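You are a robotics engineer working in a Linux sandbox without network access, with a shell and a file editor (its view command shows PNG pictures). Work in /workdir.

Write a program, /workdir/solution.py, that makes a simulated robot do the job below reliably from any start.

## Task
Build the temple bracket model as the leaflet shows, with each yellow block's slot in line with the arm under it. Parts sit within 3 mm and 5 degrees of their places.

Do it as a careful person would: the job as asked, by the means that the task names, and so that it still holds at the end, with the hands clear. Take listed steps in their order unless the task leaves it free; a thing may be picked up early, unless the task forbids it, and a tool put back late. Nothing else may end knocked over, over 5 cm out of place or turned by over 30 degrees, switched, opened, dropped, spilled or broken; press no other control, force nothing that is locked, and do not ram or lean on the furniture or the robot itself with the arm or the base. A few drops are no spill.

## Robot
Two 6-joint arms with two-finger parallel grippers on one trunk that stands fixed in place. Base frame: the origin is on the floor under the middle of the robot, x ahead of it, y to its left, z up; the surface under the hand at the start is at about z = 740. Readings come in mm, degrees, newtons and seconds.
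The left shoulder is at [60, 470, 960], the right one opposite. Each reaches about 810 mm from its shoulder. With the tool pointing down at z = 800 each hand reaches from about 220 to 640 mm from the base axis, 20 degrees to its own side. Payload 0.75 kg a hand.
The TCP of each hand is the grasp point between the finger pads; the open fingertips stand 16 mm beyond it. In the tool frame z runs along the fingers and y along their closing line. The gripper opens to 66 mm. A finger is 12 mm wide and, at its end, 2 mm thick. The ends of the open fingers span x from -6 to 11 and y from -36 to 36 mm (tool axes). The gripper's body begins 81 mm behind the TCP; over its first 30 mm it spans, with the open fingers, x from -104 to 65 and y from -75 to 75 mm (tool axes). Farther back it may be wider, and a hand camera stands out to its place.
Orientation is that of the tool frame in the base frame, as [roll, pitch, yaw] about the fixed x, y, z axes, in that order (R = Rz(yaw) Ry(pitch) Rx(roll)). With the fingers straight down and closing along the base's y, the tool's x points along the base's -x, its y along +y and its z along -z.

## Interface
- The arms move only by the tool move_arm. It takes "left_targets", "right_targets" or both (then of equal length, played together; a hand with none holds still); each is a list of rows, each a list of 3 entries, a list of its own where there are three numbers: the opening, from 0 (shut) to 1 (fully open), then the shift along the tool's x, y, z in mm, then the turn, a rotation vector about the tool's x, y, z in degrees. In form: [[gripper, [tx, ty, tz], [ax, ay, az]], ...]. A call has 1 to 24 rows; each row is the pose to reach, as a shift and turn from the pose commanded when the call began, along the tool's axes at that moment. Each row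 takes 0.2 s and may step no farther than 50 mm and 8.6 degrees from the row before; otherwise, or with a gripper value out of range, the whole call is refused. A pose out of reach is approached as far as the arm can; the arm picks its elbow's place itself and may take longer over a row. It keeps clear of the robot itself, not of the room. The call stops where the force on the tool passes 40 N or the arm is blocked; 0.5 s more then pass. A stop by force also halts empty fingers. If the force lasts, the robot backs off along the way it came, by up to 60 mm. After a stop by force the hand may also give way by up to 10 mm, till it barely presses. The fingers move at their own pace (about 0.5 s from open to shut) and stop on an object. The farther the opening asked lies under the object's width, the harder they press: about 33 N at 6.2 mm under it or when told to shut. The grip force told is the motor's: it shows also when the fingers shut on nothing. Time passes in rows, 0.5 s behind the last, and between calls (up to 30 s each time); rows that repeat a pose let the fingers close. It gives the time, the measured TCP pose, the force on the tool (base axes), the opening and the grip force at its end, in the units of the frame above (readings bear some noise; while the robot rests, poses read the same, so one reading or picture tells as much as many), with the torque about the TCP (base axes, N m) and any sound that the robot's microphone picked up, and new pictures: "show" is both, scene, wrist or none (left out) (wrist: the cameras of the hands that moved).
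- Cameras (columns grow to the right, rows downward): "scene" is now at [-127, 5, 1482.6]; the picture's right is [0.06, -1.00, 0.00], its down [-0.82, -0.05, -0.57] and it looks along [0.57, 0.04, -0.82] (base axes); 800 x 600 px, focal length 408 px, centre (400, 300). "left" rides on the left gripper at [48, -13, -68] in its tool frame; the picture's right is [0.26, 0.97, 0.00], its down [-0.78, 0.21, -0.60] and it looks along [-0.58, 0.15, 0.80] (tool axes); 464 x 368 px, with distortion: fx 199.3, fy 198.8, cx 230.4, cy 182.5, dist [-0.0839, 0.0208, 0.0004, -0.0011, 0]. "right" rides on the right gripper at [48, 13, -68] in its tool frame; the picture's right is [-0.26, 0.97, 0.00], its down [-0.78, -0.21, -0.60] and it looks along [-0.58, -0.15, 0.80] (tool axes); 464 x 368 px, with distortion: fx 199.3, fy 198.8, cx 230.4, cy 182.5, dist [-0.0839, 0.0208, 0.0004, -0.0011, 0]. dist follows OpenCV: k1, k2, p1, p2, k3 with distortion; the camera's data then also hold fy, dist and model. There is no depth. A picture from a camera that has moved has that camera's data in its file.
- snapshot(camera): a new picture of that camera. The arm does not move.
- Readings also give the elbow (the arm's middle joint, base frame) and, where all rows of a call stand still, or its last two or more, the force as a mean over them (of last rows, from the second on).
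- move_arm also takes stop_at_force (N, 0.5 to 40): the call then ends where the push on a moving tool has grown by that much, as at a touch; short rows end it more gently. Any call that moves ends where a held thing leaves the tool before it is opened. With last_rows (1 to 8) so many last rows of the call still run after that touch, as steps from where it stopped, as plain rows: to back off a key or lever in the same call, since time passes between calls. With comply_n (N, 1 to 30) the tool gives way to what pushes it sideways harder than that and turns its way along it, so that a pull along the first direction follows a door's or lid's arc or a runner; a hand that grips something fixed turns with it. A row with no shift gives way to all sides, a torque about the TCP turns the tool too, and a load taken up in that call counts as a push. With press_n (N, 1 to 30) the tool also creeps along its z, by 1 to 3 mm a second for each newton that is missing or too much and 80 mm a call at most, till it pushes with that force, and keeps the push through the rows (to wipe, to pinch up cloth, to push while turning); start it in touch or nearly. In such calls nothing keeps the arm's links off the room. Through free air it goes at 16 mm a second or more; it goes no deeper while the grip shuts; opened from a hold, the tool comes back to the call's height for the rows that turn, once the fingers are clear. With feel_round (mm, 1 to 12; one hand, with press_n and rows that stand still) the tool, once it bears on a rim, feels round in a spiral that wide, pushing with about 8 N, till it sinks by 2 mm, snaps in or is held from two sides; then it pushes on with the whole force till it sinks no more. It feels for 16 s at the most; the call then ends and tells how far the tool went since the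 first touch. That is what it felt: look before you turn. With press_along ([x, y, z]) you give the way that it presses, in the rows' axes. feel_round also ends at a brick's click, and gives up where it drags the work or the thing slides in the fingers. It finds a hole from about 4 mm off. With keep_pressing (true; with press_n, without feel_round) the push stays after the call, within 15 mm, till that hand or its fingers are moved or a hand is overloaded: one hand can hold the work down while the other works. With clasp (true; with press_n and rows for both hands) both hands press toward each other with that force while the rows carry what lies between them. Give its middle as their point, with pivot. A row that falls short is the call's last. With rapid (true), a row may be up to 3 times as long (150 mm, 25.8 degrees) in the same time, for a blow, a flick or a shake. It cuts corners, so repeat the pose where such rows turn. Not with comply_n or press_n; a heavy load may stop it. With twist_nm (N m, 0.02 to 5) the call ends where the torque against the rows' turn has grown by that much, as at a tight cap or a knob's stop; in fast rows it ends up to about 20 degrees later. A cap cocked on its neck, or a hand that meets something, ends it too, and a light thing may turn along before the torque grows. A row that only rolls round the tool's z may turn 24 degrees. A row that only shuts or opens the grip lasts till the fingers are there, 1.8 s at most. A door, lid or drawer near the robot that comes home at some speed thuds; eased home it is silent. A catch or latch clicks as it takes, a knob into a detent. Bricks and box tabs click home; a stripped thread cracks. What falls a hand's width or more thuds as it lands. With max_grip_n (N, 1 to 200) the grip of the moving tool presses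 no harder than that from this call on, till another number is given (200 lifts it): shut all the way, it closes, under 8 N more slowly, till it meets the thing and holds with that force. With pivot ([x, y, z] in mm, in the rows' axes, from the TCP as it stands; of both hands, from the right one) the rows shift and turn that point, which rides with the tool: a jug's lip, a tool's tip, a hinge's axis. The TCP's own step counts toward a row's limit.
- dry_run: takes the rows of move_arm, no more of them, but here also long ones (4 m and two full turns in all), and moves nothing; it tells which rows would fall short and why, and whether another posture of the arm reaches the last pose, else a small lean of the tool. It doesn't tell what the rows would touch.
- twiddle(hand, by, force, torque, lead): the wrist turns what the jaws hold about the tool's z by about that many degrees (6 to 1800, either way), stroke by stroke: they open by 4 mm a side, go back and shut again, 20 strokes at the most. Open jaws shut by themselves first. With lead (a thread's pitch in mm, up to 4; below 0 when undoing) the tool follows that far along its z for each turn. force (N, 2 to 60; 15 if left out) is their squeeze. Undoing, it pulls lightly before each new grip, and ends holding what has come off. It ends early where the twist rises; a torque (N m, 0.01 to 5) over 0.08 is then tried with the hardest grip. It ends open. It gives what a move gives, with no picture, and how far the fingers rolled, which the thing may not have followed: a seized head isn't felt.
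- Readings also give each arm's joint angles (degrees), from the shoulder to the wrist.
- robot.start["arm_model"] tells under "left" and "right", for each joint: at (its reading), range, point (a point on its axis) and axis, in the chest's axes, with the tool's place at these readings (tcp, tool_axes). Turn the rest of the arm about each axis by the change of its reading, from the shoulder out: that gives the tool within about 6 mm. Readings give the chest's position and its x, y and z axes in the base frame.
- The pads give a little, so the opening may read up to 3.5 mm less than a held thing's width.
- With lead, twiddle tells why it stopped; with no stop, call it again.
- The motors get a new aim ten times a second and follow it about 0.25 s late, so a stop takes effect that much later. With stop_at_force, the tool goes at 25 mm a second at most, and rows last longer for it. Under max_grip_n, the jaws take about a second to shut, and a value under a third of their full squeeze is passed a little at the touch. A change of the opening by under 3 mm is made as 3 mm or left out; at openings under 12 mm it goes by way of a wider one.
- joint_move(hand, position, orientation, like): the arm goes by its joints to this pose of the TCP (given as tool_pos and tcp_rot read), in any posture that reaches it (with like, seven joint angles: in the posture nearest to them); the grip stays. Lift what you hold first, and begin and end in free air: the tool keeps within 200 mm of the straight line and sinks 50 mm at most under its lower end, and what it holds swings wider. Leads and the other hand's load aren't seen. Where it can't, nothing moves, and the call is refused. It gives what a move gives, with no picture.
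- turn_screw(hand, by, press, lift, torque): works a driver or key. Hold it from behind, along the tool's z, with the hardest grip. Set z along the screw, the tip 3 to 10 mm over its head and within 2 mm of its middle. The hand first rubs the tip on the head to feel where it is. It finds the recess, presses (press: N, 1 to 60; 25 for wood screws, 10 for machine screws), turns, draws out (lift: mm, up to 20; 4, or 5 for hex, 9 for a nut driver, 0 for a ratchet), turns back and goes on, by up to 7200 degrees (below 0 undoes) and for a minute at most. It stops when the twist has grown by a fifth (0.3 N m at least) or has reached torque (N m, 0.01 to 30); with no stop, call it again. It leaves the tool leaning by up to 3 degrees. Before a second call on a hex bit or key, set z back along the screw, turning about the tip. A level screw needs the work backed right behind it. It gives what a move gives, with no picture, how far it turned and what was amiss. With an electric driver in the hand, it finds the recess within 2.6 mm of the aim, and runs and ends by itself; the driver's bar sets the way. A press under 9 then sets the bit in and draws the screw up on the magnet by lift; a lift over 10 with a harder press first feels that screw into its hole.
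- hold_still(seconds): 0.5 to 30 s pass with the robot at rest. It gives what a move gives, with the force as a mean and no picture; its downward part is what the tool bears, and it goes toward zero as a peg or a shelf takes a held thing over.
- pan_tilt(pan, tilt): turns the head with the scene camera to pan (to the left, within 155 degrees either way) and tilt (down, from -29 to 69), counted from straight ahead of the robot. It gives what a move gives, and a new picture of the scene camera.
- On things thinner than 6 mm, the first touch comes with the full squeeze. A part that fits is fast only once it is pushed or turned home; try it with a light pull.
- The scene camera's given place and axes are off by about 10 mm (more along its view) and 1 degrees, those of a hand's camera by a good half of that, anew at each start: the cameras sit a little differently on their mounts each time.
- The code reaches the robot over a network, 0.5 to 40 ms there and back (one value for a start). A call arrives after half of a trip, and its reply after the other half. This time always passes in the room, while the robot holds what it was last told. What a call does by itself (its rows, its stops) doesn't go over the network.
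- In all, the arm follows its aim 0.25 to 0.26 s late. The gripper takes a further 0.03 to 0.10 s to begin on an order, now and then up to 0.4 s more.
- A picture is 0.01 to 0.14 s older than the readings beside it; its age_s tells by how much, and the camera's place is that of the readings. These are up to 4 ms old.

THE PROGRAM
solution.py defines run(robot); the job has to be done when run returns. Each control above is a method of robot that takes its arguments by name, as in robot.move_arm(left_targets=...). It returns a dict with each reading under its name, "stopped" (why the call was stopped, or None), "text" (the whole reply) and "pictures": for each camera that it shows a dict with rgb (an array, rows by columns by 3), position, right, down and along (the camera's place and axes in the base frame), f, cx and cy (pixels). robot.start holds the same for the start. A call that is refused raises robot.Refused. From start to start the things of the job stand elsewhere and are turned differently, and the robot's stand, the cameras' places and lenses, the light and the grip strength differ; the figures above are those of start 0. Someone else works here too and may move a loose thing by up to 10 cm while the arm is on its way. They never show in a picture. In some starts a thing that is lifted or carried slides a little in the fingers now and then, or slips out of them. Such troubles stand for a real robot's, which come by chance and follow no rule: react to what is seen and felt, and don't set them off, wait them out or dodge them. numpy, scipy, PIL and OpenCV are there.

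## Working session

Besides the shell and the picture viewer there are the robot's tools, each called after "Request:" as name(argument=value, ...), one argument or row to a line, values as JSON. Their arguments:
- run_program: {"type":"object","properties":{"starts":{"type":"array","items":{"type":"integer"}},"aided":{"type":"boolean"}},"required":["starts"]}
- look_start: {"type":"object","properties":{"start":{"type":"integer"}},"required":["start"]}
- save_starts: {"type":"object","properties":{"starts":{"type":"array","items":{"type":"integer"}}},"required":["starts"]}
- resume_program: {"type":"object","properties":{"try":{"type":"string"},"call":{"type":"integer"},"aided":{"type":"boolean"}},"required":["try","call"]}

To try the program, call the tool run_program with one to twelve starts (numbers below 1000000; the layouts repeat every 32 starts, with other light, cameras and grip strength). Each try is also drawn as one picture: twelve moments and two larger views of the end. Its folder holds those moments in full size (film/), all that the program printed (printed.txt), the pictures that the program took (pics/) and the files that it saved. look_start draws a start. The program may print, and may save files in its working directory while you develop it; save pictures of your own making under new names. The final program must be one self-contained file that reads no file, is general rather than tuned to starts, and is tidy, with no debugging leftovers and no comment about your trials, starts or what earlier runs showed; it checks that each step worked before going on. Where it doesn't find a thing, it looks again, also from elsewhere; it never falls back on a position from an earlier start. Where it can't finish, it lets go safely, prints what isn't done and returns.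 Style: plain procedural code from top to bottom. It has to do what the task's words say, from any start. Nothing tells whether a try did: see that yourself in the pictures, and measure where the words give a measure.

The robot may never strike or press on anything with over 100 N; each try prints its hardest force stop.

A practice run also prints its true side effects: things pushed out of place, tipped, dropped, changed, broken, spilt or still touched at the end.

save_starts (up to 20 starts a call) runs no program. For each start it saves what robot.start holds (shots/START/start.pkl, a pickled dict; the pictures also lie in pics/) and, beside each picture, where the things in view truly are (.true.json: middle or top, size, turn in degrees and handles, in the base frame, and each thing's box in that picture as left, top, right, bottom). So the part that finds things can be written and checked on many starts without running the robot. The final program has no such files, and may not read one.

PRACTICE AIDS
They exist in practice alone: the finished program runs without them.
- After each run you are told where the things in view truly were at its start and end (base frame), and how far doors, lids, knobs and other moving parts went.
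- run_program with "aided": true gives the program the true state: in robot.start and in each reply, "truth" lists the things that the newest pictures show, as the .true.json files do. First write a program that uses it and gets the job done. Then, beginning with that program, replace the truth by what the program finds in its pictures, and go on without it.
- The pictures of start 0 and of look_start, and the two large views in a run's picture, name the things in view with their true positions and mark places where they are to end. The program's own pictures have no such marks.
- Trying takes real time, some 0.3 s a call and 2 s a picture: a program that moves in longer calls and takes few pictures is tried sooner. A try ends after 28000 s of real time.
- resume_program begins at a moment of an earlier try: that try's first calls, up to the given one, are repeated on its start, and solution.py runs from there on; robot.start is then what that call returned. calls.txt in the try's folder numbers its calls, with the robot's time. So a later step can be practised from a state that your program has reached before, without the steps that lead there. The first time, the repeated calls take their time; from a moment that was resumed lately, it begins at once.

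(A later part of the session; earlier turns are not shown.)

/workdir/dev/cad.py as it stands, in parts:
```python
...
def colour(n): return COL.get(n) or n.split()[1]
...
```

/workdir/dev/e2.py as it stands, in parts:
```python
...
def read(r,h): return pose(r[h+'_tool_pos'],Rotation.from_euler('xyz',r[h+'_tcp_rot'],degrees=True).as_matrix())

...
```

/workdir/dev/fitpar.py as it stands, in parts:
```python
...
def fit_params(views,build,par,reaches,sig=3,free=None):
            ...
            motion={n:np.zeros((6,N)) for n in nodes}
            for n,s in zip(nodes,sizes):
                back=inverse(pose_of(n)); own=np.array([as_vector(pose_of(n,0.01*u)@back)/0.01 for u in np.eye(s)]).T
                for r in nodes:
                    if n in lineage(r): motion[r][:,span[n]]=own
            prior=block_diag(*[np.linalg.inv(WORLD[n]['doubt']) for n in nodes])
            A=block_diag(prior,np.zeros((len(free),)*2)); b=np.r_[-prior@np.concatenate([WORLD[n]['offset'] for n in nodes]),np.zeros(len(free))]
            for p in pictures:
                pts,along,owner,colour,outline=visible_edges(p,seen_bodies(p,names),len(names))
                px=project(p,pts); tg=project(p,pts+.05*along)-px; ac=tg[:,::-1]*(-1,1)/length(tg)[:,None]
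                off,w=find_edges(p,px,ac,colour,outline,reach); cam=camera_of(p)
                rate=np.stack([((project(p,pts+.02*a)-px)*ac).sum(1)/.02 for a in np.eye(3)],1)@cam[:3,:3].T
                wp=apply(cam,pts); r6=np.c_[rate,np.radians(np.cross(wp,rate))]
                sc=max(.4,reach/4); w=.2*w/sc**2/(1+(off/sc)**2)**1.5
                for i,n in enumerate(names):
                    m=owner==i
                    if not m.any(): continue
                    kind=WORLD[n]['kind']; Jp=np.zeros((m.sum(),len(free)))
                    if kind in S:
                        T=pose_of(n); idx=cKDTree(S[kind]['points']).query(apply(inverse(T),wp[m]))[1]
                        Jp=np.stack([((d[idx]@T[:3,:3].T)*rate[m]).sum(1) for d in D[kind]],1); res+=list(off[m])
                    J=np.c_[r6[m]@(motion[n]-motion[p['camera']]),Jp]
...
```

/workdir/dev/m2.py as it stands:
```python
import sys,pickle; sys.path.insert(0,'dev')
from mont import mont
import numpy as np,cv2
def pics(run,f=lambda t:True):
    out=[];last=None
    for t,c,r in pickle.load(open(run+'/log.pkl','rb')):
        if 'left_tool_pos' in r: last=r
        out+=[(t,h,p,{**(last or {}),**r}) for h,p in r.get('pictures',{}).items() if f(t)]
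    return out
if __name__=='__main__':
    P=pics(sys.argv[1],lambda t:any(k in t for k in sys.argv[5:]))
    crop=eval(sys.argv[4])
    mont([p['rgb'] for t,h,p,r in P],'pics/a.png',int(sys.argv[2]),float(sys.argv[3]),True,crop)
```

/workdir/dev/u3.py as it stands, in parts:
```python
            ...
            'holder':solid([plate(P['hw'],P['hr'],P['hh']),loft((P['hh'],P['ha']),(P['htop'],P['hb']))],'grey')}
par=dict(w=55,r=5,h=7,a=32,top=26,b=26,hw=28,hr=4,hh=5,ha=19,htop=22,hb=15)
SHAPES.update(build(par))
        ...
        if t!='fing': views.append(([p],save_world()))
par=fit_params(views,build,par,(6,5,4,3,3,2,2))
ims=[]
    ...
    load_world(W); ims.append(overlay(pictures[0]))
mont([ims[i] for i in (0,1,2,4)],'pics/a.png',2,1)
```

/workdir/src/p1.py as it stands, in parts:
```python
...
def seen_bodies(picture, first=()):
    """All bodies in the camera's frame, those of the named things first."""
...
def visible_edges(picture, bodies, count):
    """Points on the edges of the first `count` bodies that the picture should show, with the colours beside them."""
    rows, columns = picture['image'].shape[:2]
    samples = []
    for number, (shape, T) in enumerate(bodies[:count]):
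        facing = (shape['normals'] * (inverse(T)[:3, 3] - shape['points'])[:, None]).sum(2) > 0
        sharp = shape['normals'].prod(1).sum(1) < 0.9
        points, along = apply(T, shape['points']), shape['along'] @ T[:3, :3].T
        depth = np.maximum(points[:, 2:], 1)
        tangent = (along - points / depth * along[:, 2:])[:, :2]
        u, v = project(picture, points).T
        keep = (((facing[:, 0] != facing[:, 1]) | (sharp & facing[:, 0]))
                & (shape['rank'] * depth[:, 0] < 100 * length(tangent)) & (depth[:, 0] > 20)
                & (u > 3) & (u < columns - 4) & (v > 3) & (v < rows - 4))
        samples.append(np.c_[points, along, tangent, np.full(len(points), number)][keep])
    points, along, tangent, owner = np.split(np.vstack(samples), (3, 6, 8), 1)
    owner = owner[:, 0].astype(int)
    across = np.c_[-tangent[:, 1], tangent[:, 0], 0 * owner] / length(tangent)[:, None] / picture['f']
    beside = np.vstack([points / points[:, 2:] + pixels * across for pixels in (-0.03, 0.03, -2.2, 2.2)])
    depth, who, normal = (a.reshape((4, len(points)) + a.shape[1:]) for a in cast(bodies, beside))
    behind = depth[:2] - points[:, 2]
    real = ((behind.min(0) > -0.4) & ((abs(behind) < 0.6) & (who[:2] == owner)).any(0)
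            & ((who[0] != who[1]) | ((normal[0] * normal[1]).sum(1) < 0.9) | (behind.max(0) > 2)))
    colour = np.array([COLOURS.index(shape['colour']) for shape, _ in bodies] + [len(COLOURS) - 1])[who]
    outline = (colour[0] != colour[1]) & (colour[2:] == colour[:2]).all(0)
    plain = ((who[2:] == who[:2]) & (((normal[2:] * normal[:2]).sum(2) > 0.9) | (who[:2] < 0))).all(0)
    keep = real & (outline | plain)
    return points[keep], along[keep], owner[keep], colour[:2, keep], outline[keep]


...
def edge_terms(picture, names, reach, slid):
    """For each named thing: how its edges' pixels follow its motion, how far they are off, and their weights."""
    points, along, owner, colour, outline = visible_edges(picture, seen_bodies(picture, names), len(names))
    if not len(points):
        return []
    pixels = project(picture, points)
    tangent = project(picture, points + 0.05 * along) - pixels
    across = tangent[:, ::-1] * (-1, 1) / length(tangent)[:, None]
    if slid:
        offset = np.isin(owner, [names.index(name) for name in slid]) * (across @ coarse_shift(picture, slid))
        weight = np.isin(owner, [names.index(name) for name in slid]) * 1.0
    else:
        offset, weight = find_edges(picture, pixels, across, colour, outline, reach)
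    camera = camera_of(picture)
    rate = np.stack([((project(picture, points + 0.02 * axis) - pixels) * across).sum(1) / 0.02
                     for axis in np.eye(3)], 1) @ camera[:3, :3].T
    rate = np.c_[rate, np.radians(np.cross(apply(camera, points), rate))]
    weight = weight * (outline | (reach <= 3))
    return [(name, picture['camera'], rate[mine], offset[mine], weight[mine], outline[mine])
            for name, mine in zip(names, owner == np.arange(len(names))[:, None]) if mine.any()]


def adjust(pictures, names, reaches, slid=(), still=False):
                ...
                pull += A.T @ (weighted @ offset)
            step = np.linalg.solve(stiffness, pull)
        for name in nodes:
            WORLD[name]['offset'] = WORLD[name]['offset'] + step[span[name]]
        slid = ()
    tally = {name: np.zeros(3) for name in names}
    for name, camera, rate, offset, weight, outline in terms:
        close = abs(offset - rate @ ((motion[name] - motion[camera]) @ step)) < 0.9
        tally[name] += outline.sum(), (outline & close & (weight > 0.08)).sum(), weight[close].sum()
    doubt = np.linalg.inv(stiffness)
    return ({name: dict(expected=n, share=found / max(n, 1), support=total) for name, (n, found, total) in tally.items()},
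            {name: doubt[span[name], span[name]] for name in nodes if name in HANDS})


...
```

View /workdir/pics/a.png

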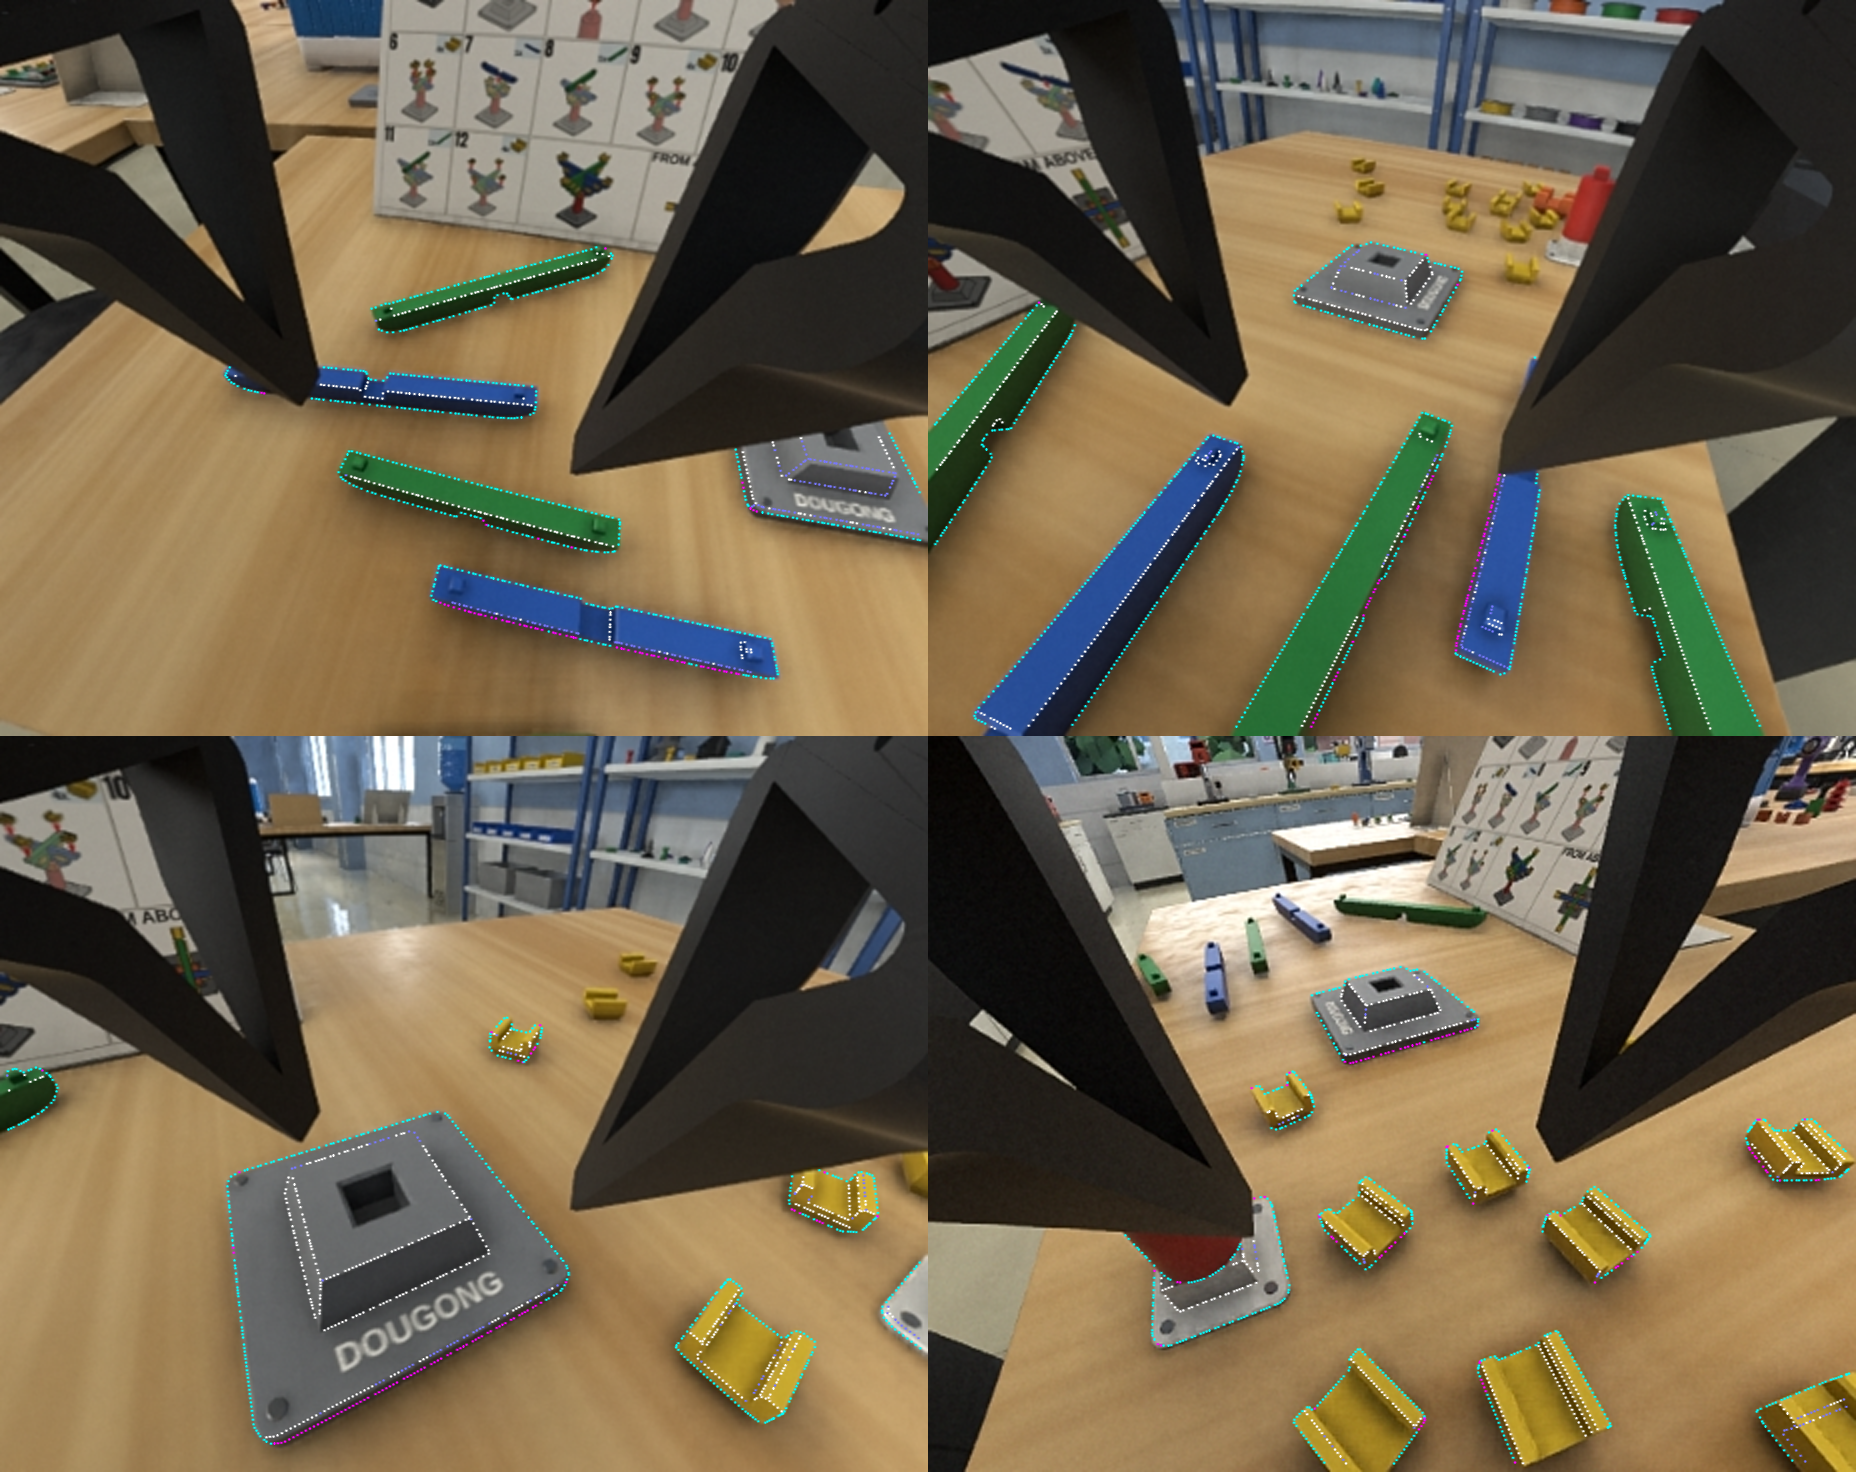

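```bash
cd /workdir && python3 - <<'E'
s=open('src/p1.py').read()
s=s.replace("""    return points[keep], along[keep], owner[keep], colour[:2, keep], outline[keep]""",
"""    return points[keep], along[keep], owner[keep], colour[:2, keep], outline[keep], np.where(plain, 1, 0.2)[keep]""")
s=s.replace("""    points, along, owner, colour, outline = visible_edges(picture, seen_bodies(picture, names), len(names))
    if not""","""    points, along, owner, colour, outline, trust = visible_edges(picture, seen_bodies(picture, names), len(names))
    if not""")
s=s.replace("weight = weight * (outline | (reach <= 3))","weight = weight * (trust if reach <= 3 else outline)")
s=s.replace("offset[mine], weight[mine], outline[mine])","offset[mine], weight[mine], (outline * trust)[mine])")
s=s.replace("tally[name] += outline.sum(), (outline & close & (weight > 0.08)).sum(), weight[close].sum()",
"tally[name] += outline.sum(), outline[close & (weight > 0.08 * outline)].sum(), weight[close].sum()")
s=s.replace("""    \"\"\"Points on the edges of the first `count` bodies that the picture should show, with the colours beside them.\"\"\"""",
"""    \"\"\"Points on the edges of the first `count` bodies that the picture should show, with the colours beside them.

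    An edge that runs close to another one is trusted less.
    \"\"\"""")
open('src/p1.py','w').write(s)
s=open('dev/h.py').read()
s=s.replace("colour,outline=visible_edges","colour,outline,trust=visible_edges")
open('dev/h.py','w').write(s)
s=open('dev/fitpar.py').read()
s=s.replace("colour,outline=visible_edges","colour,outline,trust=visible_edges").replace("w=.2*w/sc","w=.2*w*trust/sc")
open('dev/fitpar.py','w').write(s)
s=open('dev/u3.py').read()
s=s.replace("par=dict(w=55,r=5,h=7,a=32,top=26,b=26,hw=28,hr=4,hh=5,ha=19,htop=22,hb=15)","par=dict(w=55,r=5,h=8,a=32.3,top=26.3,b=26.3,hw=28,hr=5.5,hh=3,ha=17,htop=21,hb=16)")
s=s.replace("(6,5,4,3,3,2,2)","(3,3,2,2,2,2,2,2)").replace("(0,1,2,4)","(5,6,7,8)")
open('dev/u3.py','w').write(s)
E
python3 dev/u3.py
```

```text
3 17423 0.31 {'w': 54.93, 'r': 4.98, 'h': 8.14, 'a': 32.27, 'top': 26.52, 'b': 26.33, 'hw': 27.87, 'hr': 5.5, 'hh': 2.79, 'ha': 16.67, 'htop': 20.92, 'hb': 16.09}
3 17443 0.28 {'w': 54.89, 'r': 4.98, 'h': 8.21, 'a': 32.26, 'top': 26.6, 'b': 26.34, 'hw': 27.86, 'hr': 5.55, 'hh': 2.63, 'ha': 16.47, 'htop': 20.81, 'hb': 16.12}
2 17451 0.26 {'w': 54.82, 'r': 5.01, 'h': 8.42, 'a': 32.21, 'top': 26.82, 'b': 26.3, 'hw': 27.87, 'hr': 5.57, 'hh': 2.49, 'ha': 16.37, 'htop': 20.72, 'hb': 16.14}
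2 17490 0.25 {'w': 54.78, 'r': 5.07, 'h': 8.53, 'a': 32.18, 'top': 26.93, 'b': 26.28, 'hw': 27.87, 'hr': 5.56, 'hh': 2.42, 'ha': 16.32, 'htop': 20.68, 'hb': 16.15}
2 17481 0.25 {'w': 54.75, 'r': 5.1, 'h': 8.59, 'a': 32.16, 'top': 27.01, 'b': 26.27, 'hw': 27.88, 'hr': 5.56, 'hh': 2.38, 'ha': 16.3, 'htop': 20.65, 'hb': 16.15}
2 17471 0.25 {'w': 54.74, 'r': 5.14, 'h': 8.64, 'a': 32.13, 'top': 27.06, 'b': 26.25, 'hw': 27.88, 'hr': 5.49, 'hh': 2.38, 'ha': 16.29, 'htop': 20.62, 'hb': 16.14}
2 17482 0.24 {'w': 54.74, 'r': 5.17, 'h': 8.66, 'a': 32.12, 'top': 27.09, 'b': 26.25, 'hw': 27.88, 'hr': 5.44, 'hh': 2.38, 'ha': 16.29, 'htop': 20.62, 'hb': 16.14}
2 17493 0.24 {'w': 54.74, 'r': 5.21, 'h': 8.68, 'a': 32.1, 'top': 27.12, 'b': 26.24, 'hw': 27.88, 'hr': 5.42, 'hh': 2.38, 'ha': 16.29, 'htop': 20.62, 'hb': 16.14}
sd {'w': 0.07, 'r': 0.21, 'h': 0.12, 'a': 0.05, 'top': 0.12, 'b': 0.04, 'hw': 0.07, 'hr': 0.32, 'hh': 0.16, 'ha': 0.1, 'htop': 0.29, 'hb': 0.08}
```

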